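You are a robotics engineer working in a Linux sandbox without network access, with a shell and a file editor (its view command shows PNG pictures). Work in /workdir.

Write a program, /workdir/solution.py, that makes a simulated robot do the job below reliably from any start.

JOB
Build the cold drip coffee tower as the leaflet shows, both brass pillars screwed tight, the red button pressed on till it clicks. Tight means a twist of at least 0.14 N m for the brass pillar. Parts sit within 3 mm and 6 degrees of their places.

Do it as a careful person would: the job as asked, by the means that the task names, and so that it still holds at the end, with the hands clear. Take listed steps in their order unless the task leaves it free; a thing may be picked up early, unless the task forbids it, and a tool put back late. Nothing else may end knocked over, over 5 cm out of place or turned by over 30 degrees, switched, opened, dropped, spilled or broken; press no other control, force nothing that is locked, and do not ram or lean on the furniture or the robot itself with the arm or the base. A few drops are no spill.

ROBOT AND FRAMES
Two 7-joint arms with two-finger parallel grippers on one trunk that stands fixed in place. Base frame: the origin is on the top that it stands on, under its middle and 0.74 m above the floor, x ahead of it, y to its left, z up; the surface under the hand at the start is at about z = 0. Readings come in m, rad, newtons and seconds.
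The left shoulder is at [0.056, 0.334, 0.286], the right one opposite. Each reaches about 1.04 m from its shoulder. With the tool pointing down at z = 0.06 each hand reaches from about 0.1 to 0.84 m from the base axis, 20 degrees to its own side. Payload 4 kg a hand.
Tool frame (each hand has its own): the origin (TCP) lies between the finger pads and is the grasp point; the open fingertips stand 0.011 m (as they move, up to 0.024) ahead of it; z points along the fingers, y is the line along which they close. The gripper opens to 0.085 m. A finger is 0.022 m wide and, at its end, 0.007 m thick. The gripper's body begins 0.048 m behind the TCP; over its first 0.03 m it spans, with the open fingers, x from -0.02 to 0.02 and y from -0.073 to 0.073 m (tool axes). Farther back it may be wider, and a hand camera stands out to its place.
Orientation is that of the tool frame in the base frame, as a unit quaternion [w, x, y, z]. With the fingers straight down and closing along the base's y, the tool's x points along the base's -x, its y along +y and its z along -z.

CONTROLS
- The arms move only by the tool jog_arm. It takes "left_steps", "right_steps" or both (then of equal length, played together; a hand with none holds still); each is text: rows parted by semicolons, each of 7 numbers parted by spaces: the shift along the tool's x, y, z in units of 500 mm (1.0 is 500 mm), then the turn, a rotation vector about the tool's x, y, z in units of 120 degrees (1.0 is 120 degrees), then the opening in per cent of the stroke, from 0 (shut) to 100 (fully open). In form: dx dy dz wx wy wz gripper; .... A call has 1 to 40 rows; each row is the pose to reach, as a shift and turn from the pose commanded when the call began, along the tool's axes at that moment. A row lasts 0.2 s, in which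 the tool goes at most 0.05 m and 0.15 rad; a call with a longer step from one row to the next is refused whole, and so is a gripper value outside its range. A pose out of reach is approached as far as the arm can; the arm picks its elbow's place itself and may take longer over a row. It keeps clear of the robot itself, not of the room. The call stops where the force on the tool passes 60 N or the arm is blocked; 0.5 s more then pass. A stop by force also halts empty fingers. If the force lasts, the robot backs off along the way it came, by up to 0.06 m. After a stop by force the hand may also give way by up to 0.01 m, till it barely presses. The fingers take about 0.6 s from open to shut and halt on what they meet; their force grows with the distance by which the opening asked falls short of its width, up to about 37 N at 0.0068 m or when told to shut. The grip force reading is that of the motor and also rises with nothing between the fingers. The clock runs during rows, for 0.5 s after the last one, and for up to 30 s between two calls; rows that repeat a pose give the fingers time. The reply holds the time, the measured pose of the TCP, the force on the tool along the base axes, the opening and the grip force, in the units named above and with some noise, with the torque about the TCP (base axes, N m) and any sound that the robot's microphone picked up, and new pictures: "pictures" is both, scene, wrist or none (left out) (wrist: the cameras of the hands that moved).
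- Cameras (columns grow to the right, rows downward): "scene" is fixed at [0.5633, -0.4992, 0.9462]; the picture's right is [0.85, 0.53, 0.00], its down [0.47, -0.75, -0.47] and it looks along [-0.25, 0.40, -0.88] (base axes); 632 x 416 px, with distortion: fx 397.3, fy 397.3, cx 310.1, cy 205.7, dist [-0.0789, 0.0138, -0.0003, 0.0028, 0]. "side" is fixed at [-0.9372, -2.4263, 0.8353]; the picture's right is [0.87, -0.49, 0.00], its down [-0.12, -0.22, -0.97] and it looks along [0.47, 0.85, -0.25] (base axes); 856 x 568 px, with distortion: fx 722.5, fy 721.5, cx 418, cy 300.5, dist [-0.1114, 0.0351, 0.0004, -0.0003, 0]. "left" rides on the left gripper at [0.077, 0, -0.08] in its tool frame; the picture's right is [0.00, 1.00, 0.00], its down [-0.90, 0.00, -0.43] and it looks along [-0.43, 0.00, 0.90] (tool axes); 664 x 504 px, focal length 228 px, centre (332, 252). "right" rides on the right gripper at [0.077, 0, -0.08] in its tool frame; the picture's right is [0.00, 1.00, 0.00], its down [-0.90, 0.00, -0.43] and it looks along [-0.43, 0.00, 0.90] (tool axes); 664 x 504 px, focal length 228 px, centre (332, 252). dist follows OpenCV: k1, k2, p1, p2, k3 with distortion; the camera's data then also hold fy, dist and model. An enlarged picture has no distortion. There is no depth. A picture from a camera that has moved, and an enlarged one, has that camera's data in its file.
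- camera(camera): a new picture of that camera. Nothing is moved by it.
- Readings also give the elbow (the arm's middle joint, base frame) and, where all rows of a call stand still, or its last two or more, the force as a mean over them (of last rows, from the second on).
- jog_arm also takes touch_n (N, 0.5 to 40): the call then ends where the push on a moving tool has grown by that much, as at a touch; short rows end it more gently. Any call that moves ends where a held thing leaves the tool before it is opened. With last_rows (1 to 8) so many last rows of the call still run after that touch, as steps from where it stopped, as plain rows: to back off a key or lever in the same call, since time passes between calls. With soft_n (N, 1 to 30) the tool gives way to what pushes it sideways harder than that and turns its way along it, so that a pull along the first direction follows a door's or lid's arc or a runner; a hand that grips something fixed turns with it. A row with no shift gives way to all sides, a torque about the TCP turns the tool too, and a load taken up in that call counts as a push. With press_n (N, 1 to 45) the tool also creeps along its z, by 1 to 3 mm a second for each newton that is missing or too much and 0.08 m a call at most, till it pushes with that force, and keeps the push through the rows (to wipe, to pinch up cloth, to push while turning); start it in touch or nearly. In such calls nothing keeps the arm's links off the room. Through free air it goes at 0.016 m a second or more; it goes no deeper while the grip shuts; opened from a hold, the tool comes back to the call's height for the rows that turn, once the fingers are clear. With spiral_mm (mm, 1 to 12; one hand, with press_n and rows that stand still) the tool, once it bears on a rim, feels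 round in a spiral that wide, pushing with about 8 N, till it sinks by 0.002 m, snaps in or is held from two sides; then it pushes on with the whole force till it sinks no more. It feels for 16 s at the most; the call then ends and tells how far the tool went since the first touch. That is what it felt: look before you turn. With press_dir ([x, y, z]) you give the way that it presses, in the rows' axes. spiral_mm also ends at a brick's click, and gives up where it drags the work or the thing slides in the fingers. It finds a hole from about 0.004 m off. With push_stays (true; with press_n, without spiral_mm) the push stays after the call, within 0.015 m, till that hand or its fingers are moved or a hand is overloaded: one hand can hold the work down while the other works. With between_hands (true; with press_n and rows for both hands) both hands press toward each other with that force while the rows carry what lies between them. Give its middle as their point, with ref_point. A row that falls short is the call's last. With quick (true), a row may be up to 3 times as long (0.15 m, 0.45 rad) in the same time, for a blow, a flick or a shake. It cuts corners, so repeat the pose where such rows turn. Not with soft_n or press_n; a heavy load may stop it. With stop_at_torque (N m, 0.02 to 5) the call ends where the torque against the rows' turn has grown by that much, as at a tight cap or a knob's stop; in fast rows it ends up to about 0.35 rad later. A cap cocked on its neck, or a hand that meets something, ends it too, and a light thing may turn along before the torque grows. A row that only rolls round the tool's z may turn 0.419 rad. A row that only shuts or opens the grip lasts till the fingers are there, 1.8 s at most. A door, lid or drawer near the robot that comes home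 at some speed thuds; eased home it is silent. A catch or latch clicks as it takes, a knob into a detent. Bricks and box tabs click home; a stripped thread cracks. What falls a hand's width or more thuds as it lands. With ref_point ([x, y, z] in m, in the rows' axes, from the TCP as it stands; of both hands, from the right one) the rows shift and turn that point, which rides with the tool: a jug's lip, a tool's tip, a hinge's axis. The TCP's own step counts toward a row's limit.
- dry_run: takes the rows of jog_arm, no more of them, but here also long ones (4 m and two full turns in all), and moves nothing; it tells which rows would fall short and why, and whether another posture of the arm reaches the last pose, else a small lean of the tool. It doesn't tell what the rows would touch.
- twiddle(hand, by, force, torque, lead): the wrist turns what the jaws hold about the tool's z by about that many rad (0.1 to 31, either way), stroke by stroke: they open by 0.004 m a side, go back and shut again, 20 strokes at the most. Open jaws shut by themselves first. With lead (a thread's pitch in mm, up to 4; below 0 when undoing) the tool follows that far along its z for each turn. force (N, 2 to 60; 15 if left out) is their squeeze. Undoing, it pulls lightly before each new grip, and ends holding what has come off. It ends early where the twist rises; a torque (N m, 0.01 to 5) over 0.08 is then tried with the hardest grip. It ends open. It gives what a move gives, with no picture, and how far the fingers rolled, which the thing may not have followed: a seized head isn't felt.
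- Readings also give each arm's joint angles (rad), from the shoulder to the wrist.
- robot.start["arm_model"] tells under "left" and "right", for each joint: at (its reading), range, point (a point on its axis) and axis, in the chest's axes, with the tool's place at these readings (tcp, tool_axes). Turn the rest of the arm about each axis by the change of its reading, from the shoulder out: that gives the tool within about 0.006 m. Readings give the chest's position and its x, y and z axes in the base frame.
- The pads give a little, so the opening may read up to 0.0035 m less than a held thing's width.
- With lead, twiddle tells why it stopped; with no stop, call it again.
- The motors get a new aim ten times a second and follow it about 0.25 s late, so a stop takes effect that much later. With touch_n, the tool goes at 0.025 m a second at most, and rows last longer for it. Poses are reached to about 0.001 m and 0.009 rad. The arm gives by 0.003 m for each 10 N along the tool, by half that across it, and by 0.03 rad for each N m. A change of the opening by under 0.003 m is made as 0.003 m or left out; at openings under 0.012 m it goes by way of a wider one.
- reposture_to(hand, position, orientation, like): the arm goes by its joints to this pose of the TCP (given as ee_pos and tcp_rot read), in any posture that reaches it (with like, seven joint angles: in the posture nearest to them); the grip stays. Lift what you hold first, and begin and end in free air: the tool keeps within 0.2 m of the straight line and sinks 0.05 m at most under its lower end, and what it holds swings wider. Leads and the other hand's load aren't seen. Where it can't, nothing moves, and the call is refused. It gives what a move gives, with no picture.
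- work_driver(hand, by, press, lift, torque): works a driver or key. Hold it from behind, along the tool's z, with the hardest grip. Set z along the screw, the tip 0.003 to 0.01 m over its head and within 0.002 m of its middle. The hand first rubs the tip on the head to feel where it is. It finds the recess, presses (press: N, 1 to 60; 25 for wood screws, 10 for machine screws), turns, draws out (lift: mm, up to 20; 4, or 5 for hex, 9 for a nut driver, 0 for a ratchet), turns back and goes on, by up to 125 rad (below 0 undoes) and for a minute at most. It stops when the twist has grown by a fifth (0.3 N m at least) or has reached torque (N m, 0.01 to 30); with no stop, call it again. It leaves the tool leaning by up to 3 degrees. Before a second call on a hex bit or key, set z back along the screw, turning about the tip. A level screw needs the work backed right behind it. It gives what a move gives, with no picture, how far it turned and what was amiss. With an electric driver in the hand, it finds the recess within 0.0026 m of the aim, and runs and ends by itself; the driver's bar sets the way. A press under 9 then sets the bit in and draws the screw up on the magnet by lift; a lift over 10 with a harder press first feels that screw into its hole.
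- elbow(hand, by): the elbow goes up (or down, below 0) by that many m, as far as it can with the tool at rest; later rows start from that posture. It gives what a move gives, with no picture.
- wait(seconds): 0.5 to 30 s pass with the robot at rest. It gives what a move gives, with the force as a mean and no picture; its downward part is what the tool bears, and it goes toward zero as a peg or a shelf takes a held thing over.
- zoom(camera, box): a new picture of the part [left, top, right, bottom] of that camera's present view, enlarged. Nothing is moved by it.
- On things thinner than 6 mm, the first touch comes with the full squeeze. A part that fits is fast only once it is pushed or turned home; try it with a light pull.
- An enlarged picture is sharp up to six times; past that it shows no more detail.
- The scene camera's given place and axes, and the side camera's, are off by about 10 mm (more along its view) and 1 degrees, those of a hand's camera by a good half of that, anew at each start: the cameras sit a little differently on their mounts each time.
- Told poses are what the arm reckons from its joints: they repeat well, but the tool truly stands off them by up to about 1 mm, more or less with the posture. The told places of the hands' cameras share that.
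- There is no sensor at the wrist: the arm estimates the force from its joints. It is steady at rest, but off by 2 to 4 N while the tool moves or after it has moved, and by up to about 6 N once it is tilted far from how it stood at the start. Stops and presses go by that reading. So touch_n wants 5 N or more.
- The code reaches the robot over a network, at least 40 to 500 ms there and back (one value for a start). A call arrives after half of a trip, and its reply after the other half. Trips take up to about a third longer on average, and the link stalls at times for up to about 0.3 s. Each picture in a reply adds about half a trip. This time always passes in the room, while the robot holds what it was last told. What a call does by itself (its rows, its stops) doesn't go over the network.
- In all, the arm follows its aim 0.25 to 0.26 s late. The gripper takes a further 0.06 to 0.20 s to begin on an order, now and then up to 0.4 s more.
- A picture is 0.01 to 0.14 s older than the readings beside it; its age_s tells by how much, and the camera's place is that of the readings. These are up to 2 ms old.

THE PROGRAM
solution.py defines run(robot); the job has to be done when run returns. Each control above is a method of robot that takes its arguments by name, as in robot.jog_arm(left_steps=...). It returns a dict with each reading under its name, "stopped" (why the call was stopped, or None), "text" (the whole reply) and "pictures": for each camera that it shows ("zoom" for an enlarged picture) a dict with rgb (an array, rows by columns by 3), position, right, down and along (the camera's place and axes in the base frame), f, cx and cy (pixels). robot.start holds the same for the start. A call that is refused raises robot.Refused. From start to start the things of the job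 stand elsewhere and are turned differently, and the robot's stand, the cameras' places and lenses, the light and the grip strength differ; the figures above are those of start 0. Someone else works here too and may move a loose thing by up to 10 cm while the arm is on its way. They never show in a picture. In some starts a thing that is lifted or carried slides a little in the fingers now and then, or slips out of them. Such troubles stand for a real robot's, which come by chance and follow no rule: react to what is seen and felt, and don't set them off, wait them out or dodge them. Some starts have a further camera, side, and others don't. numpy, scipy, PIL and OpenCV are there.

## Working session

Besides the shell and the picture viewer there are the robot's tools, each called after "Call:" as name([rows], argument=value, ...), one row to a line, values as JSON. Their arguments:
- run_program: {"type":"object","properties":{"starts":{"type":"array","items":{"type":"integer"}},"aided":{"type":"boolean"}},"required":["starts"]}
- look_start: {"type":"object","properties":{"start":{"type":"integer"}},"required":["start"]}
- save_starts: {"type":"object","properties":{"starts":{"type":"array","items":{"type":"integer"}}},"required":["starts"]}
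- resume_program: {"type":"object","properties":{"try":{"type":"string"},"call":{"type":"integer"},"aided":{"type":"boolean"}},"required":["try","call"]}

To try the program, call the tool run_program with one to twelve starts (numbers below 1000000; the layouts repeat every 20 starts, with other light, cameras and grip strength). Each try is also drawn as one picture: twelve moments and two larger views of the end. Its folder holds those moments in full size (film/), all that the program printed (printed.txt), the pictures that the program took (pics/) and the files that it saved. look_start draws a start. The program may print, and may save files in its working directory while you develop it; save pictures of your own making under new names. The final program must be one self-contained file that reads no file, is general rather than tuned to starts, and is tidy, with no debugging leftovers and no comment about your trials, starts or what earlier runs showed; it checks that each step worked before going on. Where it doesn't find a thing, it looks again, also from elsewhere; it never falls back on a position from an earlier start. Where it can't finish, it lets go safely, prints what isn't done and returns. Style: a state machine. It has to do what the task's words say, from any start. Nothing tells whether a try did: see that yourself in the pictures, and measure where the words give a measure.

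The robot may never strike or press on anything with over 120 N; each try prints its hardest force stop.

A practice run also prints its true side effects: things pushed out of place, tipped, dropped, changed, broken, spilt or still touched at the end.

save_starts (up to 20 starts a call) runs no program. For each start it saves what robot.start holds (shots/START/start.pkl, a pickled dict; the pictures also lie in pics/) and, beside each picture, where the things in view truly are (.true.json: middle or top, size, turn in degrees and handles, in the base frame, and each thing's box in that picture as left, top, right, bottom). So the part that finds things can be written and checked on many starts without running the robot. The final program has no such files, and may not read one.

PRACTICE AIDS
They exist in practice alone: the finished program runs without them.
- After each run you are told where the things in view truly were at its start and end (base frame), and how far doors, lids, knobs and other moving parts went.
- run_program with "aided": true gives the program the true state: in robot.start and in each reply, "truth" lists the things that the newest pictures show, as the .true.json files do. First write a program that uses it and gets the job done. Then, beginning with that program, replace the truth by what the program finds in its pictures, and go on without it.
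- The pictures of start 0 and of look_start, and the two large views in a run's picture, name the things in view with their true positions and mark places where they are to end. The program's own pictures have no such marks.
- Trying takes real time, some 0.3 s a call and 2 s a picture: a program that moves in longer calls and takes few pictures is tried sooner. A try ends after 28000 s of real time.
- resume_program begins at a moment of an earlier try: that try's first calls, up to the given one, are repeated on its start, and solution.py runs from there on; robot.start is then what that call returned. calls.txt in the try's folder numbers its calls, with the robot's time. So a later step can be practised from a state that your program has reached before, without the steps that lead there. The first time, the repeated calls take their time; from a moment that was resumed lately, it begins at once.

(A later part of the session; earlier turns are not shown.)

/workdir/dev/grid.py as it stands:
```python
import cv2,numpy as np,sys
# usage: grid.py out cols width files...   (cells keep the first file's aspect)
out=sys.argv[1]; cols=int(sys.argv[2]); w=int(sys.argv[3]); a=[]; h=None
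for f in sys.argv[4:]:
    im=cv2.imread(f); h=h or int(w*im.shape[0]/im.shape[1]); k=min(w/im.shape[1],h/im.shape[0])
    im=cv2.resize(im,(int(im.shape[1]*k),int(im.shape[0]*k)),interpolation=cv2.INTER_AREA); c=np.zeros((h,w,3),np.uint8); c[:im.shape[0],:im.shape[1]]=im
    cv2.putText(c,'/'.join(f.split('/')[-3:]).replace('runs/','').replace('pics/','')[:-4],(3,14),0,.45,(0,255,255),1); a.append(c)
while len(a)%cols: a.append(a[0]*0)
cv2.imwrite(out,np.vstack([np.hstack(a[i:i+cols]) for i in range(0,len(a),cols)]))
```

View /workdir/runs/029_start101/film.png

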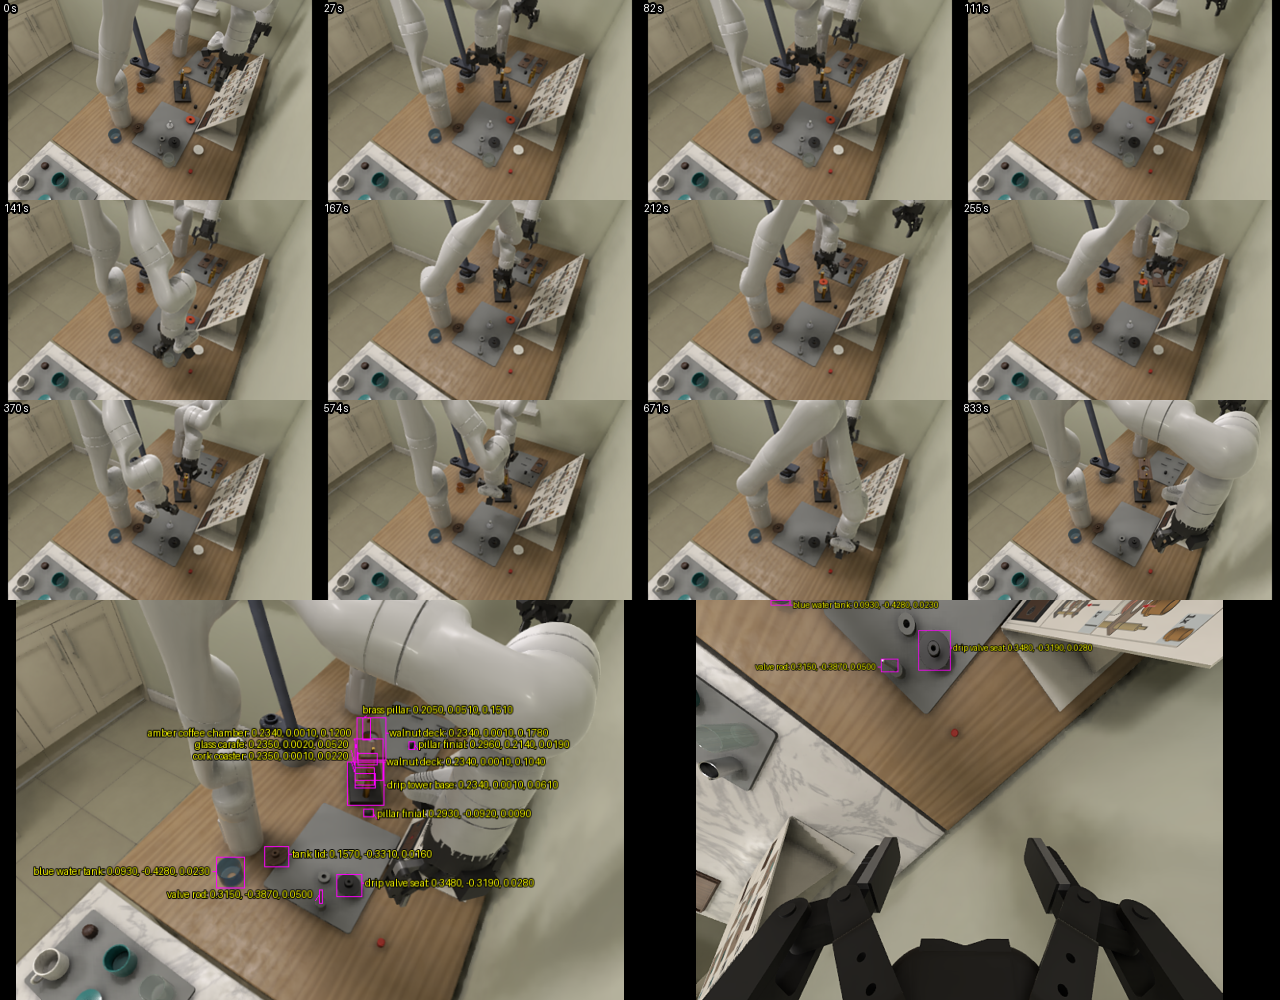

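```bash
cd /workdir; cat src/c_sparts.py; sed -n 1,223p src/c_shapes.py | grep -n "def \|^class \|^[A-Z_]* =" 
```

```text
SPAN = 58
SHAPES = {
    "leaflet": Shape(Slab(297, 420, 1)),
    "mat": Shape(Slab(230, 290, 8)),
    "socket": Shape(Lathe(0, 0, 11.5, 0, 11.5, 24, 3, 24, 3, 1, 0, 1)),
    "stand": Shape(Lathe(0, 0, 11.5, 0, 11.5, 24, 2.65, 24, 2.65, 83.3, 1.45, 85, 0, 85)),
    "ring": Shape(Lathe(0, 0, 14.1, 0, 14.1, 12, 5.4, 12, 5.4, 1, 0, 1)),
    "base": Shape(Slab(156.8, 88, 18), Lathe(35, 18, 33.5, 18, 33.5, 20.3, 30.4, 20.3, 30.4, 18, 29, 18),
                  *[Lathe(10, 18, 8.9, 18, 8.9, 99.5, 8.3, 100, 4, 100, 4, 119.2, 3, 121, 0, 121, at=x)
                    for x in (-SPAN, SPAN)]),
    "coaster": Shape(Lathe(0, 0, 28.2, 0, 29, 0.8, 29, 9, 26, 9, 25.5, 6.2, 0, 6.2)),
    "carafe": Shape(Lathe(0, 0, 23.6, 0, 24.6, 1, 24.6, 4.5, 28, 10, 28, 36.4, 21.5, 49, 21.5, 56, 19, 56, 19, 50,
                          25.5, 37, 25.5, 9, 22.7, 4, 0, 4), clear=True),
    "collar": Shape(Lathe(12, 0, 16.5, 0, 17.9, 1.4, 17.9, 6, 23, 6, 23, 14, 6.9, 14, 6.9, 0, 12, 0)),
    "deck": Shape(Slab(152, 60, 8, [(0, 21.2), (-SPAN, 4.5), (SPAN, 4.5)])),
    "pillar": Shape(Lathe(0, 18, 4.35, 18, 4.35, 0, 9, 0, 9, 65.8, 8, 66.8, 4, 66.8, 4, 86, 3.1, 87, 0, 87)),
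    "chamber": Shape(Lathe(0, 0, 18.8, 0, 20.5, 2, 20.5, 14, 26, 14, 26, 18, 21, 18, 21, 52, 18.5, 52, 18.5, 4,
                           0, 4), clear=True),
    "filter": Shape(Lathe(0, 0, 16, 0, 17, 1, 17, 4, 2.45, 4, 2.45, 32, 5, 32, 6, 33, 6, 43, 4.8, 44, 0, 44)),
    "spreader": Shape(Lathe(0, 5, 13.5, 5, 13.5, 0, 16.3, 0, 17.8, 1.5, 17.8, 6, 23, 6, 23, 13, 22, 14, 0, 14)),
    "finial": Shape(Lathe(0, 14, 4.35, 14, 4.35, 0, 8.5, 0, 9, 0.5, 9, 13.6, 8, 19, 3, 23, 0, 23)),
    "seat": Shape(Lathe(0, 0, 3, 0, 5, 2, 5, 12, 19.5, 12, 20.7, 13.3, 20.7, 22.2, 27, 22.2, 27, 26.2, 10, 26.2,
                        10, 39, 8.8, 40, 4.2, 40, 3.2, 38.5, 3.2, 20, 0, 20)),
    "rod": Shape(Lathe(0, 0, 1.45, 0, 2.65, 1.4, 2.65, 83.3, 1.45, 85, 0, 85)),
    "tank": Shape(Lathe(20, 0, 27, 0, 29, 2, 29, 46, 26.9, 46, 26.9, 4, 10.8, 4, 10.8, 0, 20, 0), clear=True),
    "lid": Shape(Lathe(12, 6, 22, 6, 22, 0, 24.8, 0, 25.9, 1.4, 25.9, 7, 29, 7, 29, 10.4, 9.8, 10.4, 9.8, 20.4,
                       4.4, 20.4, 3.4, 19.4, 3.4, 7, 4.4, 6, 12, 6)),
    "button": Shape(Lathe(0, 8.6, 2.9, 8.6, 2.9, 0.6, 3.5, 0, 8, 0, 8, 8.7, 7, 10, 8, 11.2, 8, 14, 6, 16, 0, 16)),
}

# Each kind's colour (lightness, red against green, green against blue) in the shade and in the sheen,
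# and how far it may stray from the line between them.
GREY = (0.065, 0.02)
BLACK = (4.15, *GREY), (4.5, *GREY), (0.22, 0.05, 0.04)
WALNUT = (4.4, 0.232, 0.125), (4.95, 0.185, 0.06), (0.18, 0.045, 0.025)
WOOD = (4.7, 0.215, 0.16), (5.0, 0.215, 0.155), (0.3, 0.04, 0.035)
COLOURS = {
    "leaflet": ((5.3, 0.08, 0.04), (5.5, 0.08, 0.04), (0.2, 0.04, 0.04)),
    "mat": ((4.9, *GREY), (5.1, *GREY), (0.25, 0.04, 0.03)),
    "socket": ((4.65, *GREY), (5.0, *GREY), (0.25, 0.04, 0.03)),
    "stand": ((4.65, *GREY), (5.0, *GREY), (0.25, 0.04, 0.03)),
    "ring": ((4.75, *GREY), (5.1, *GREY), (0.25, 0.04, 0.03)),
    "base": ((4.35, *GREY), (4.7, *GREY), (0.2, 0.04, 0.035)),
    "coaster": ((4.9, 0.275, 0.22), (5.2, 0.265, 0.21), (0.25, 0.04, 0.03)),
    "carafe": ((4.85, 0.07, 0.06), (5.15, 0.07, 0.06), (0.25, 0.07, 0.05)),
    "collar": ((4.65, 0.68, 0.175), (5.0, 0.68, 0.175), (0.3, 0.14, 0.07)),
    "deck": WALNUT,
    "pillar": ((4.45, 0.2, 0.28), (4.85, 0.25, 0.42), (0.4, 0.07, 0.09)),
    "chamber": ((4.45, 0.37, 0.25), (4.75, 0.37, 0.25), (0.25, 0.1, 0.08)),
    "filter": ((4.9, *GREY), (5.4, *GREY), (0.35, 0.05, 0.04)),
    "spreader": ((5.45, 0.078, 0.035), (5.6, 0.078, 0.035), (0.2, 0.05, 0.04)),
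    "finial": BLACK,
    "seat": BLACK,
    "rod": ((4.6, 0.085, 0.045), (5.2, 0.07, 0.03), (0.3, 0.06, 0.05)),
    "tank": ((4.5, -0.1, -0.045), (4.85, -0.1, -0.045), (0.3, 0.1, 0.06)),
    "lid": WALNUT,
    "button": ((4.4, 0.64, 0.04), (4.75, 0.6, 0.04), (0.35, 0.2, 0.07)),
}
5:FULL_OPENING = 0.0853
8:def finger_reach(opening):
13:def gripper_blocks(opening):
26:def hand_boxes(opening):
41:def box_corners(middles, halves):
45:def hand_corners(pose, opening):
49:def finger_tips(pose, opening):
54:def swept(flat, angles):
61:def spread(length, spacing, least=1):
67:def some(rows, count):
72:class Lathe:
75:    def __init__(self, *outline, at=0):
81:    def creases(self):
89:    def limbs(self, eye):
102:    def faces(self):
110:    def blocks(self, points, eye):
127:class Slab:
130:    def __init__(self, length, width, thickness, holes=()):
136:    def creases(self):
146:    def limbs(self, eye):
149:    def faces(self):
157:    def blocks(self, points, eye):
164:    def _in_hole(self, points):
168:class Shape:
171:    def __init__(self, *bodies, clear=False):
183:    def blocks(self, points, eye):
186:    def outside(self, points):
192:    def edges(self, eye):
205:    def skin(self, eye):
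211:    def fallen_tilts(self):
```

```bash
cd /workdir; grep -n "== approach button" runs/029_start112/log.txt | head; awk '/== approach button/{f=1} f' runs/029_start112/log.txt | cut -c1-260 | head -90
```

```text
551:== approach button left #524 t948.9 real2191 cpu126 mb301
561:== approach button right #532 t964.4 real2215 cpu127 mb301
569:== approach button right #535 t972.4 real2231 cpu130 mb301
== approach button left #524 t948.9 real2191 cpu126 mb301
  plan right yaw -90 open 40 q [-0.11  0.64 -0.43  1.55  0.14  0.97  1.26]
locate button right #526 t959.7 real2205 cpu127 mb301
  fit#528 refind button[ 552.3 -192.3    0. ] lean[0. 0.] d[ 0.3 -0.4  0. ] tool-d[-0.4  0.3 -0.1] ev[0.79]
  near 0.79 button[ 552.3 -192.3    0. ] lean[0. 0.]
  fit#528 refind button[ 552.3 -191.9   16. ] lean[ 0. -0.] d[-0.   0.4 -0. ] tool-d[ 0.4 -0.   0.1] ev[0.63]
pick button right #528 t959.7 real2208 cpu127 mb301
  fit#530 measure_part button[ 548.9 -192.    -0. ] lean[0. 0.] d[-3.5  0.3 -0. ] tool-d[ 0.3 -3.5  0.1] ev[0.04]
  !! Trouble it doesn't show from just before the fingers
recover button right #530 t961.4 real2211 cpu127 mb301
== approach button right #532 t964.4 real2215 cpu127 mb301
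  plan right yaw 60 open 40 q [ 0.52  0.57  0.52  1.68 -0.49  0.93 -1.89]
locate button right #533 t972.4 real2226 cpu129 mb301
  fit#535 refind button[ 552.9 -192.7    0. ] lean[0. 0.] d[ 0.6 -0.4  0. ] tool-d[ 0.  -0.7 -0. ] ev[0.01]
  near 0.02 button[ 545.3 -199.8   -0.2] lean[0. 0.]
  near 0.02 button[ 545.5 -199.5   -1.2] lean[-0.2  0.3]
  fit#535 refind button[ 552.5 -193.5   15.9] lean[ 0. -0.] d[-0.4 -0.9 -0.1] tool-d[ 1.  -0.1 -0.1] ev[0.0]
  search button 0.83 button[ 521.3 -241.9    6.3] lean[-1.3 -3.6] [1s]
== approach button right #535 t972.4 real2231 cpu130 mb301
  plan right yaw 121 open 40 q [ 0.32  0.51  0.28  1.72 -0.25  0.91 -0.96]
locate button right #536 t978.0 real2238 cpu132 mb301
  fit#538 refind button[ 523.3 -242.4    6.2] lean[-1.  -3.5] d[ 2.  -0.6 -0.1] tool-d[ 1.5 -1.4  0.1] ev[0.75]
  near 0.72 button[ 523.2 -242.9    5.9] lean[0. 0.]
  fit#538 refind button[ 523.6 -244.2   22.1] lean[1.  3.5] d[ 0.6 -0.8 -0.1] tool-d[ 1.  -0.1  0. ] ev[0.56]
pick button right #538 t978.0 real2241 cpu132 mb301
  fit#540 measure_part button[ 524.4 -243.9    6. ] lean[-1.1 -3.5] d[ 1.1 -1.4 -0.2] tool-d[ 1.8 -0.2  0.1] ev[0.67]
  #542 t983.0 jog_arm {'touch_n': 12} p[ 523.8 -245.9   33.5] F[0.2, -0.8, 2.2] w39.7 g0.0 
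  grip 15.7
carry button right #544 t985.4 real2252 cpu132 mb301
  load#545 button[ 524.2 -244.2   46.5] lean[-1.1 -3.5] tool-d[ 0.  0. -0.] 0.1:[0.27] -0.4:[0.29] -9.8:[0.12]
  yaw 180 q [ 1.    0.29 -0.08  1.48  0.02  1.38 -1.08] grip 15.7
align button right #546 t990.5 real2262 cpu133 mb301
  load#547 button[266.4  41.1 289.7] lean[0.  0.2] tool-d[0. 0. 0.] 0.1:[0.49] -1.6:[0.42] -10.2:[0.15]
  fit#548 track_tower deck[325.1  41.3 173.8] lean[0. 0.] yaw 80.0 d[0.2 0.2 0.1] tool-d[ 0.2 -0.2 -0.1] ev[0.46]
  fit#549 measure_mate rod[325.9  41.4 171.1] lean[-0.2 -0.1] d[ 0.1 -0.3 -0. ] tool-d[0.1 0.3 0. ] ev[0.79]
  #553 t996.3 jog_arm {'touch_n': 7.0} p[325.7  41.9 292. ] F[0.5, 0.3, 1.9] w15.7 g31.8 
  fit#555 side_view deck[325.2  41.8 173.2] lean[0. 0.] yaw 80.0 d[ 0.2  0.5 -0.6] tool-d[ 0.2 -0.5  0.6] ev[0.61]
  load#555 button[326.   41.8 264.9] lean[-0.   0.2] tool-d[ 0.4  0.  -0.7] 0.7:[0.51, 0.1] -4.6:[0.61, 0.26] 4.4:[0.46, 0.0] 0.6:[0.53, 0.1] -6.8:[-0.05, 0.05]
insert button right #555 t996.3 real2279 cpu133 mb301
  #556 t997.7 jog_arm {'touch_n': 12} p[326.5  42.4 290.2] F[0.8, -0.1, 8.7] w15.7 g31.5 
  #557 t998.5 jog_arm {'touch_n': 12} p[325.9  42.7 290.2] F[1.0, -0.2, 9.7] w15.7 g32.6 
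  #558 t999.3 jog_arm {'touch_n': 12} p[325.6  41.9 290. ] F[0.7, 0.1, 11.7] w15.7 g32.3 
  #559 t1001.3 jog_arm {'touch_n': 7.0} p[325.4  41.7 278.3] F[-0.5, -0.1, 12.6] w15.9 g32.8 
  RESULT button off [0.1 0.7 4.1]
click button right #559 t1001.3 real2298 cpu133 mb301
  #560 t1003.0 jog_arm {'touch_n': 12} p[325.3  41.3 276.2] F[0.3, -0.1, 0.9] w15.9 g33.7 stopped in row 5 (right hand): TOUCH
  #561 t1005.0 jog_arm {'touch_n': 22} p[325.4  41.6 275.9] F[-1.2, -2.6, 20.9] w15.9 g33.9 
  #562 t1007.2 jog_arm {'touch_n': 32} p[325.2  43.3 269.8] F[-4.3, -3.1, 38.1] w15.7 g31.4 
  RESULT button off [ 0.1  2.4 -4.4]
release button right #562 t1007.2 real2336 cpu133 mb301
  #563 t1009.1 jog_arm {} p[325.1  43.2 270.2] F[0.4, 0.0, 1.3] w27.5 g0.1 heard: thud
  #564 t1010.1 jog_arm {} p[325.2  40.9 285.1] F[0.2, -0.4, -0.8] w27.5 g0.0 heard: thud, thud, thud, thud
verify button right #565 t1011.2 real2349 cpu133 mb301
  fit#568 side_view deck[325.6  42.  173.1] lean[0. 0.] yaw 80.0 d[ 0.5  0.7 -0.7] tool-d[ 0.5 -0.7  0.7] ev[0.61]
  fit#568 inspect button[327.1  41.1 244.4] lean[-0.1  0.6] d[ 1.4 -0.1 -2.6] tool-d[1.4 0.2 2.7] ev[0.05, 0.01]
  fit#571 side_view deck[325.6  42.  173.1] lean[0. 0.] yaw 80.0 d[ 0.6  0.7 -0.6] tool-d[0.9 0.1 0.6] ev[0.61]
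  fit#571 inspect button[327.3  44.4 245.5] lean[ 0.7 -0.8] d[ 1.6  3.1 -1.6] tool-d[ 3.5 -0.1  1.6] ev[0.14, 0.02]
  fit#571 inspect button[327.7  45.1 250.9] lean[2.3 1.1] d[2.1 3.9 0.8] tool-d[ 4.4 -0.1 -0.8] ev[0.2, 0.0]
  fit#571 inspect button[328.5  47.1 260.1] lean[ 1.7 -0.6] d[2.8 5.9 3. ] tool-d[ 6.5 -0.4 -3. ] ev[0.23, 0.01]
  fit#571 inspect button[329.6  48.  273.6] lean[1.4 3.7] d[3.9 6.8 6.5] tool-d[ 7.9  0.1 -6.5] ev[0.23, 0.02]
  !! Trouble it isn't firmly in its place yet
recover button right #571 t1015.4 real2361 cpu135 mb301
search button right #573 t1018.0 real2364 cpu135 mb301
  #578 t1026.5 elbow {'hand': 'right', 'by': 0.016887459133943628} p[351.2  49.  259.7] F[0.1, -0.6, 0.4] w85.3 g0.0 
  fit#580 find_anew button[ 524.  -244.4    6. ] lean[-1.2 -3.5] d[-0.4 -0.5 -0. ] tool-d[ 0.5 -0.4  0. ] ev[0.01, -0.01]
  search button 0.00  [0s]
  search button 0.00  [0s]
  search button 0.00  [0s]
  search button 0.00  [0s]
  search button 0.00  [0s]
  !! Trouble it is nowhere to be seen
recover button right #603 t1056.4 real2437 cpu138 mb301
search button right #605 t1058.8 real2440 cpu138 mb301
  search button 0.00  [0s]
  !! Trouble it is nowhere to be seen
recover button right #628 t1084.9 real2495 cpu139 mb301
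search button right #630 t1087.3 real2498 cpu139 mb301
  search button 0.00  [0s]
  !! Trouble it is nowhere to be seen
recover button right #653 t1115.5 real2547 cpu140 mb301
finish button right #655 t1117.9 real2550 cpu140 mb301
```

View /workdir/runs/029_start112/film.png

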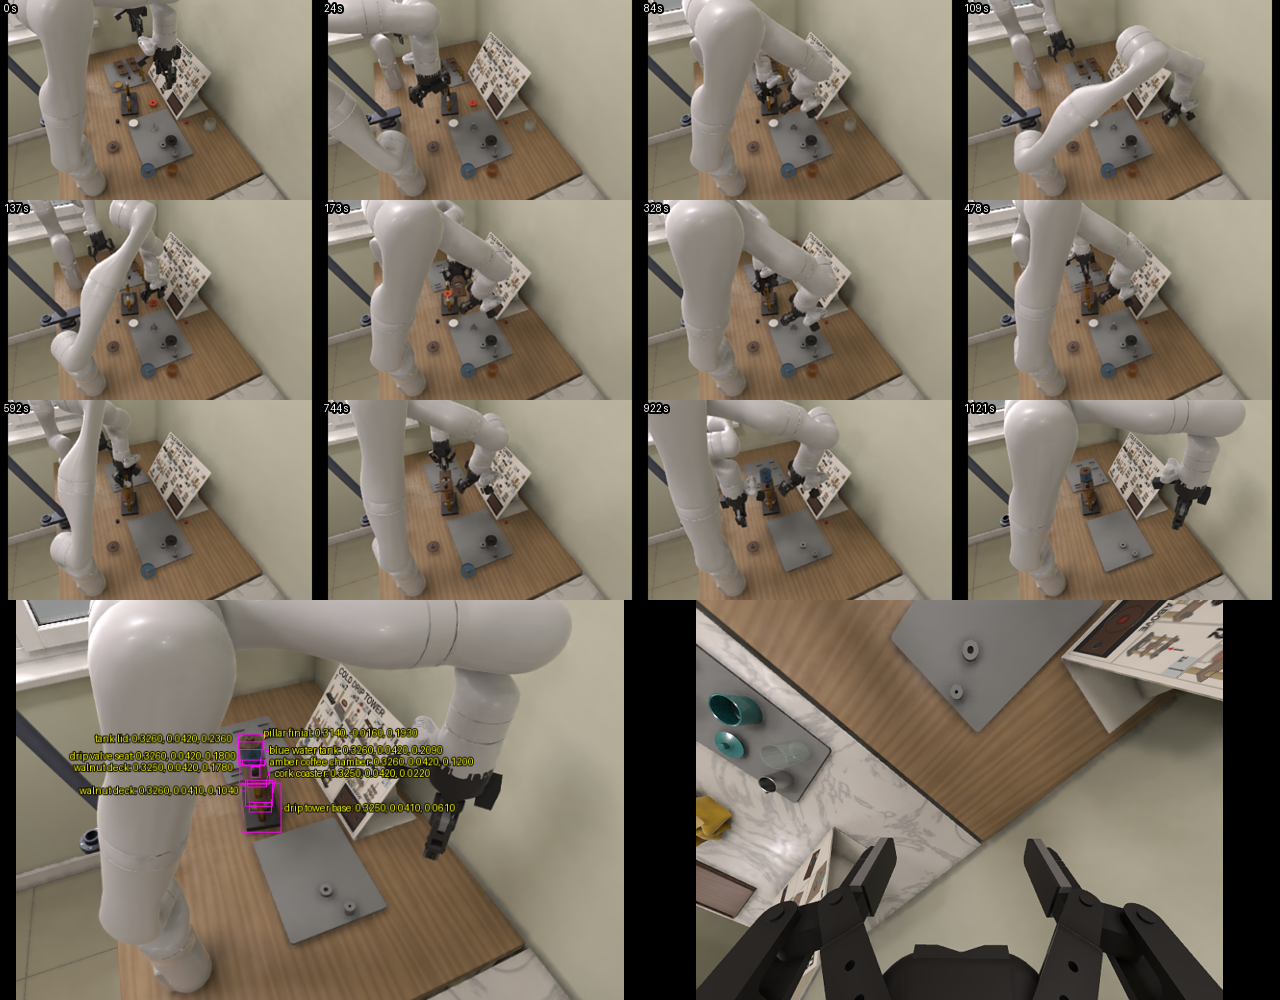

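```bash
cd /workdir; R=runs/029_start112; ls $R | grep -E "^f5(3[5-9]|4|5)"; python3 dev/grid.py dev/t.png 3 500 $R/f538_refind_button*.jpg $R/f540*.jpg $R/f545*.jpg $R/f547*.jpg $R/f555_load*.jpg; tail -30 $R/printed.txt | cut -c1-300
```

```text
f535_refind_button149.jpg
f535_refind_button150.jpg
f538_refind_button151.jpg
f538_refind_button152.jpg
f540_measure_part_button153.jpg
f545_load_button.jpg
f547_load_button.jpg
f548_track_tower_deck154.jpg
f549_measure_mate_rod155.jpg
f555_load_button.jpg
f555_side_view_deck156.jpg
upper deck, carry: the deck slipped out of the fingers
first finial, set_down: the hand finds no way to put it down
second finial, verify: it isn't firmly in its place yet
button, pick: it doesn't show from just before the fingers
button, verify: it isn't firmly in its place yet
button, search: it is nowhere to be seen
button, search: it is nowhere to be seen
button, search: it is nowhere to be seen
Not done: button
```

View /workdir/dev/t.png

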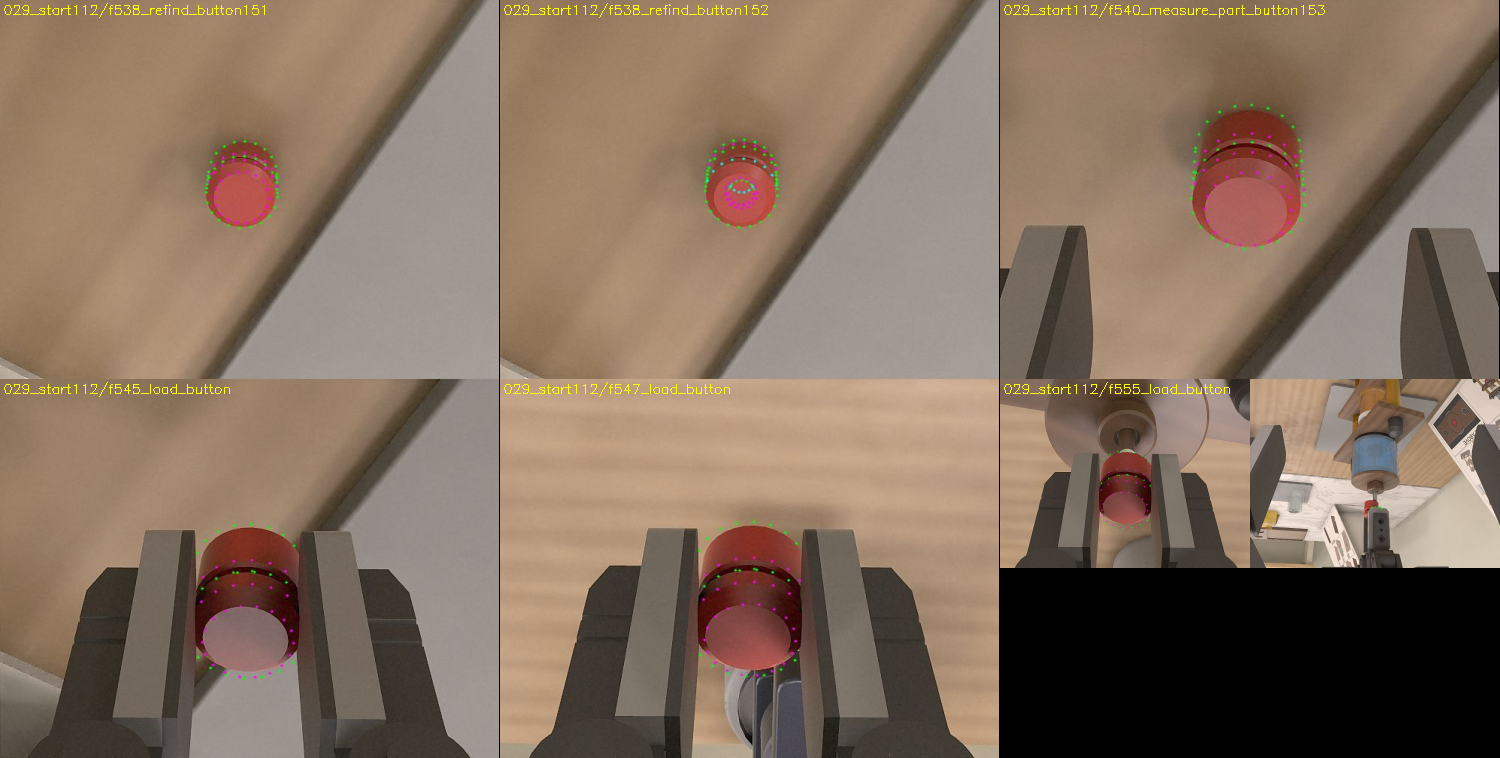

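```bash
cd /workdir; cat src/e_fit.py src/f_search.py
```

```text
# ------------------------------------------------------------- fitting shapes

SIZE_ERROR = 0.4 * MM


class Thing:
    """A shape at a pose."""

    def __init__(self, kind, pose):
        self.kind, self.shape, self.pose = kind, SHAPES[kind], pose

    @property
    def middle(self):
        return self.pose.apply(self.shape.middle)

    @property
    def bottom(self):
        return self.pose.apply(self.shape.points)[:, 2].min()

    @property
    def top(self):
        return self.pose.apply(self.shape.points)[:, 2].max()

    def at(self, pose):
        return Thing(self.kind, pose)

    def covers(self, points, eye):
        """Which of the points this thing hides from the eye."""
        rays, middle = eye - points, self.middle - points
        along = np.clip(np.sum(middle * rays, axis=1) / np.sum(rays * rays, axis=1), 0, 1)
        near = norm(middle - along[:, None] * rays) < self.shape.size
        if near.any():
            near[near] = self.shape.blocks(self.pose.local(points[near]), self.pose.local(eye))
        return near


def in_sight(view, points, others):
    """For each point: 1 in plain sight, less behind glass, 0 where it is hidden or out of the picture."""
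    sight = 1.0 * (view.shows(view.project(points)) & ~view.hides(points))
    for other in others:
        sight[other.covers(points, view.camera.p)] *= 0.2 * other.shape.clear
    return sight


def seen_edges(view, thing, others=(), focus=None):
    """The thing's edges that the view should show, in the thing's frame: points, tangents, weights.

    A focus is a point of the thing and a radius; edges beyond it are left out.
    """
    points, tangents, outward, weights = thing.shape.edges(thing.pose.local(view.camera.p))
    weights = weights * in_sight(view, thing.pose.apply(points + 0.3 * MM * outward), others)
    if focus:
        weights = weights * (norm(points - focus[0]) < focus[1])
    return points[weights > 0], tangents[weights > 0], weights[weights > 0]


def snap(thing, views, leeway, others, focus):
    """The shift (in units of the leeway) at which the thing's edges show best, and the step of that search."""
    spans = np.maximum(norm(leeway[:3, :3].T), 1e-9)
    step = max(spans.max() / 5, 0.4 * MM)
    grid = np.meshgrid(*[np.arange(-int(2.2 * span / step), int(2.2 * span / step) + 1) * step / span for span in spans])
    grid = np.stack(grid, axis=-1).reshape(-1, 3)
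    score = -0.008 * np.sum(grid ** 2, axis=1)
    for view in views:
        points, tangents, weights = (some(rows, 150) for rows in seen_edges(view, thing, others, focus))
        if len(points) > 3:
            points = thing.pose.apply(points)
            normals = image_normals(view, points, tangents @ thing.pose.R.T)[1]
            tensor = view.edge_tensor(max(1, 0.5 * step / view.pixel_size(points[0])))
            responses = [edge_response(tensor, view.project(points + shifts[:, None]), normals) @ weights
                         for shifts in np.array_split(grid @ leeway[:3, :3].T, 1 + len(grid) // 500)]
            score += np.concatenate(responses) / (weights.sum() + 10)
    return grid[np.argmax(score)], step


def fit(thing, views, leeway, others=(), focus=None):
    """The thing, moved so that its edges lie on those of the pictures.

    The leeway's columns are the moves (shift, then turn about its middle) that its pose is likely off by.
    The thing may also look a little larger or smaller than its shape says.
    """
    def placed(amounts):
        change = leeway @ amounts
        return thing.at(thing.pose.turned(change[3:], thing.middle).moved(change[:3]))

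    shift, step = snap(thing, views, leeway, others, focus)
    moved = np.append(shift, np.zeros(3))
    pixels = [view.pixel_size(thing.middle) for view in views]
    finest = max(1.3 * min(pixels), 0.3 * MM)
    widest = max(1.5 * step, thing.shape.size * norm(leeway[3:].T).max(), finest)
    for width in np.append(np.geomspace(widest, finest, 4), finest):
        A, b, now = np.eye(7), np.append(-moved, 0), placed(moved)
        pull = b.copy()
        for view, pixel in zip(views, pixels):
            points, tangents, weights = seen_edges(view, now, others, focus)
            if len(points) < 4:
                continue
            points, span = now.pose.apply(points), max(width / pixel, 1.3)
            uv, normals = image_normals(view, points, tangents @ now.pose.R.T)
            found, plain = find_edges(view, uv, normals, span)
            J, swelling = edge_jacobian(view, points, normals, now.middle), points - points.mean(axis=0)
            J = np.column_stack([J @ leeway, np.sum(J[:, :3] * swelling, axis=1) * SIZE_ERROR / norm(swelling).mean()])
            noise = np.hypot(0.5 * span, 0.3 * MM / pixel) * np.sqrt(1 + weights @ plain / 40)
            change = np.zeros(7)
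            for _ in range(3):
                trust = weights * plain / (1 + ((found - J @ change) / (0.4 * span)) ** 2) / noise ** 2
                here = J.T @ (J * trust[:, None]), J.T @ (trust * found)
                change = np.linalg.solve(np.eye(7) + here[0], here[1] + pull)
            A, b = A + here[0], b + here[1]
        moved = moved + np.linalg.solve(A, b)[:6]
    return placed(moved)


def leeway_of(shift, tilt=0.0, spin=0.0, axes=np.eye(3), lever=np.zeros(3)):
    """The leeway of a pose: shifts (m) along the axes, turns (rad) about the first two and the third.

    The lever leads from the point about which the thing turns to its middle.
    """
    leeway = np.kron(np.eye(2), axes) * np.concatenate([np.broadcast_to(shift, 3), np.broadcast_to(tilt, 2), [spin]])
    leeway[:3, 3:] = np.cross(leeway[3:, 3:].T, lever).T
    return leeway


# ------------------------------------------------------------ finding things

SUPPORTS = ("mat", "socket", "ring")
BOARD_TILTS = [*(EX * roll for roll in np.radians(np.arange(-40, 41, 10))), *(EY * pitch for pitch in (-0.12, 0.12))]
ROBOT_FEET = np.array([(0.06, 0.33), (0, 0), (0.06, -0.33)])


def nearest_views(views, thing, count):
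    """The views that show the thing largest."""
    views = [view for view in views if view.camera.local(thing.middle)[2] > 0.03 and view.shows(
        view.project(thing.middle), -thing.shape.size / view.pixel_size(thing.middle))]
    return sorted(views, key=lambda view: norm(view.camera.p - thing.middle) / view.f
                  * (1 + view.hides(thing.middle) + ~view.shows(view.project(thing.middle))))[:count]


def likeliest(found):
    """The best of some pairs of a thing and its evidence."""
    return max(found, key=lambda each: each[1], default=(None, 0))


def merit(edges, colour, seen):
    return edges * np.sqrt(np.clip(colour / 0.6, 0, 1)) * np.minimum(seen / 0.55, 1)


def evidence(thing, views, others=(), focus=None):
    """How surely (0 to 1) the views show the thing where it is thought to be, by its edges and colour."""
    edges, colours, seen = 0.0, [], [1e-6]
    for view in views:
        eye = thing.pose.local(view.camera.p)
        points, _, _, weights = thing.shape.edges(eye)
        whole = weights[norm(points - focus[0]) < focus[1]].sum() if focus else weights.sum()
        points, tangents, weights = seen_edges(view, thing, others, focus)
        if len(points) > 3:
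            uv, normals = image_normals(view, thing.pose.apply(points), tangents @ thing.pose.R.T)
            tensor = view.edge_tensor(max(1, 0.3 * MM / view.pixel_size(thing.middle)))
            edges += edge_response(tensor, uv[None], normals)[0] @ weights / whole
            seen.append(weights.sum() / whole)
        skin = thing.pose.apply(thing.shape.skin(eye))
        skin = skin[in_sight(view, skin, others) > 0.5]
        if len(skin):
            colours.extend(likeness(sample(view.tones, view.project(skin)[None])[0], COLOURS[thing.kind]))
    return merit(edges / sum(seen), np.mean(colours or [0.3]), max(seen))


def rating(thing, sure, views, others):
    """A thing's evidence, weighed with that of its end toward the camera, which tells how a squat one is turned."""
    shape = thing.shape
    if not views or not shape.round or shape.height > 3 * shape.radius:
        return sure
    end = 2 * shape.middle * (thing.pose.local(views[0].camera.p)[2] > shape.middle[2])
    return (2 * sure + evidence(thing, views[:1], others, (end, 0.965 * shape.radius))) / 3


class Search:
    """Looks in some views for a thing of one kind, among the things that are known already.

    A fallen thing may lie any way up. With a level it rests at that height, else on the table or a mat.
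    """

    def __init__(self, kind, views, others, fallen=False, level=None):
        self.kind, self.shape, self.views, self.others = kind, SHAPES[kind], views, others
        self.fallen, self.level = fallen, level
        self.step = float(np.clip(0.1 * self.shape.radius + 0.0015, 0.002, 0.012))
        blocks = [block for other in others if other.kind not in SUPPORTS
                  for block in map(other.pose.apply, other.shape.clouds) if block[:, 2].max() > (level or 0) + 3 * MM]
        self.maps = {}
        for view in views:
            unexplained = np.float32((view.free == FAR) & (view.depth_before(blocks) == FAR))
            unexplained = cv2.erode(unexplained, np.ones((5, 5)))
            unexplained[[0, -1]], unexplained[:, [0, -1]] = 0, 0
            self.maps[view] = np.uint8(255 * cv2.merge([unexplained, unexplained * likeness(view.tones, COLOURS[kind])]))

    def best(self, low, high):
        """The likeliest thing between two corners of the table, and its evidence."""
        return likeliest(each for each in map(self.near, self._guesses(low, high)) if self._vacant(each[0].middle))

    def _attitudes(self, tilted):
        """The ways in which the thing may be turned."""
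        if not self.shape.round:
            spins = np.radians([-3, 0, 3] if self.kind in ("leaflet", "mat") else np.arange(0, 180, 7.5))
            return [turn(UP * spin) @ turn(-EY * np.pi / 3 * (self.kind == "leaflet")) for spin in spins]
        tilts = [(0.0, 1)] + [(0.28, 8), (0.52, 12)][:(tilted and self.shape.radius > 0.02) * (1 + self.fallen)]
        if self.fallen:
            tilts += [(tilt, 1 + int(np.sin(tilt) * 450 * self.shape.size + 8 * (tilt < 3)))
                      for tilt in self.shape.fallen_tilts()]
        return [turn(heading(angle) * tilt) for tilt, count in tilts for angle in 2 * np.pi * np.arange(count) / count]

    def _guesses(self, low, high):
        """The few places where a coarse scan makes the thing likeliest."""
        grid = ground_grid(low, high, self.step)
        colour = np.zeros(grid.shape[:2] + (2,), np.float32)
        for view in self.views:
            for height in (0.2, 0.6):
                uv = view.project(grid + UP * ((self.level or 0.006) + height * self.shape.height))
                colour += sample(self.maps[view], uv) / np.float32(255)
        colour = cv2.blur(colour[:, :, 1] / (colour[:, :, 0] + 0.5), (3, 3))
        likely = (cv2.dilate(np.uint8(colour > 0.15), np.ones((7, 7))) > 0) & self._vacant(grid)
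        scored = []
        for i, j in np.ndindex(*-(-np.array(likely.shape) // 16)):
            tile = np.s_[16 * i:16 * i + 16, 16 * j:16 * j + 16]
            if likely[tile].any():
                scored += [self._scan(axes, grid[tile][likely[tile]], self.step, 3) for axes in self._attitudes(False)]
        guesses = []
        for thing, _ in sorted(scored, key=lambda each: -each[1]):
            if len(guesses) < 4 and all(norm(thing.middle - other.middle) > 4 * self.step for other in guesses):
                guesses.append(thing)
        return guesses

    def near(self, guess):
        """The guess after a finer scan and a fit, and its evidence."""
        near = ground_grid((-3 * self.step,) * 2, (3 * self.step,) * 2, self.step / 2).reshape(-1, 3)
        if self.shape.round:
            attitudes, rests, spins = self._attitudes(True), [guess.pose.R] * (guess.pose.tilt > 0.5), (-8, -4, 4, 8)
        else:
            rests = [turn(UP * guess.pose.yaw) @ turn(tilt) for tilt in BOARD_TILTS] if self.fallen else [guess.pose.R]
            attitudes, spins = [], (-4, -2, 0, 2, 4)
        attitudes += [turn(UP * spin) @ rest for spin in np.radians(spins) for rest in rests]
        scored = [self._scan(axes, near + guess.middle * [1, 1, 0], self.step / 2, 4) for axes in attitudes]
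        found = []
        for thing, _ in sorted(scored, key=lambda each: 1.6 * self._oddness(each[0]) - each[1])[:2 + 2 * self.fallen]:
            views, free = nearest_views(self.views, thing, 4), self.fallen or self._oddness(thing) > 0
            leeway = leeway_of([self.step / 2, self.step / 2, 0.004 if free else 0.001], 0.1 * free,
                               0.03 * (not self.shape.round))
            seen = fit(thing, views, leeway, self.others)
            sure = evidence(seen, views, self.others) - self._oddness(thing)
            found.append(((seen, sure), rating(seen, sure, views * self.fallen, self.others)))
        return likeliest(found)[0]

    def _oddness(self, thing):
        """What is taken off the evidence for a thing that doesn't stand upright, and more if it is on its head."""
        return (self.shape.round or self.fallen) * (0.03 * (thing.pose.tilt > 0.01) + 0.1 * (thing.pose.tilt > 3))

    def _scan(self, axes, places, step, view_count):
        """The best of the places (of its middle, seen from above) for the thing turned that way, and its merit."""
        thing = Thing(self.kind, Pose(-axes @ self.shape.middle, axes))
        level = self.level or support_height(self.others, places, self.kind)[:, None]
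        shifts = places + UP * (level - thing.bottom)
        centre = shifts.mean(axis=0)
        edges, seen, colour = 0.0, [np.full(len(shifts), 1e-6)], np.zeros((len(shifts), 2))
        for view in nearest_views(self.views, thing.at(thing.pose.moved(centre)), view_count):
            eye = thing.pose.local(view.camera.p - centre)
            points, tangents, _, weights = (some(rows, 90) for rows in self.shape.edges(eye))
            points, skin = thing.pose.apply(points), thing.pose.apply(some(self.shape.skin(eye), 20))
            normals = image_normals(view, points + centre, tangents @ axes.T)[1]
            uv = view.project(np.concatenate([points, skin]) + shifts[:, None])
            shown = sample(self.maps[view], uv) / np.float32(255)
            weights = shown[:, :len(points), 0] * weights / weights.sum()
            tensor = view.edge_tensor(max(1, 0.5 * step / view.pixel_size(centre)))
            edges += np.sum(edge_response(tensor, uv[:, :len(points)], normals) * weights, axis=1)
            seen.append(weights.sum(axis=1))
            colour += shown[:, len(points):].sum(axis=1)
        merits = merit(edges / sum(seen), colour[:, 1] / (colour[:, 0] + 1), np.max(seen, axis=0))
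        return thing.at(thing.pose.moved(shifts[np.argmax(merits)])), merits.max()

    def _vacant(self, places):
        """Whether the thing's middle can be at each of the places, for all the other things."""
        vacant = np.all(norm(places[..., None, :2] - ROBOT_FEET) > 0.055, axis=-1) | (self.kind in ("leaflet", "mat"))
        for other in self.others:
            if self.level and (other.top < self.level + MM or other.kind == "base"):
                continue
            if other.kind == self.kind or other.kind not in SUPPORTS and other.pose.tilt < 0.5:
                vacant &= other.shape.outside(other.pose.local(places)) > min(0.3 * self.shape.radius, 0.02)
        return vacant


def support_height(things, places, kind):
    """The height at which a thing of that kind rests at each of the places."""
    height = np.zeros(len(places))
    for mat in things:
        if mat.kind == "mat" != kind:
            on_it = np.all(np.abs(mat.pose.local(places))[:, :2] < mat.shape.bodies[0].half[:2], axis=1)
            height[on_it] = mat.shape.height + 0.008 * (kind in ("coaster", "deck"))
    return height


def table_bounds(views):
    """The corners of the wooden top."""
    grid = ground_grid((-0.06, -0.8), (0.9, 0.9), 0.01)
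    wooden, seen = np.zeros((2,) + grid.shape[:2])
    for view in views:
        uv = view.project(grid)
        shown = view.shows(uv) & ~view.hides(grid)
        wooden, seen = wooden + shown * likeness(sample(view.tones, uv), WOOD), seen + shown
    wooden = cv2.morphologyEx(np.uint8(wooden > 0.35 * seen + 0.01), cv2.MORPH_OPEN, np.ones((3, 3))) > 0
    x, y = grid[wooden.sum(axis=1) > 10, 0, 0], grid[0, wooden.sum(axis=0) > 10, 1]
    return np.array([x.min(), y.min()]), np.array([x.max(), y.max()])
```

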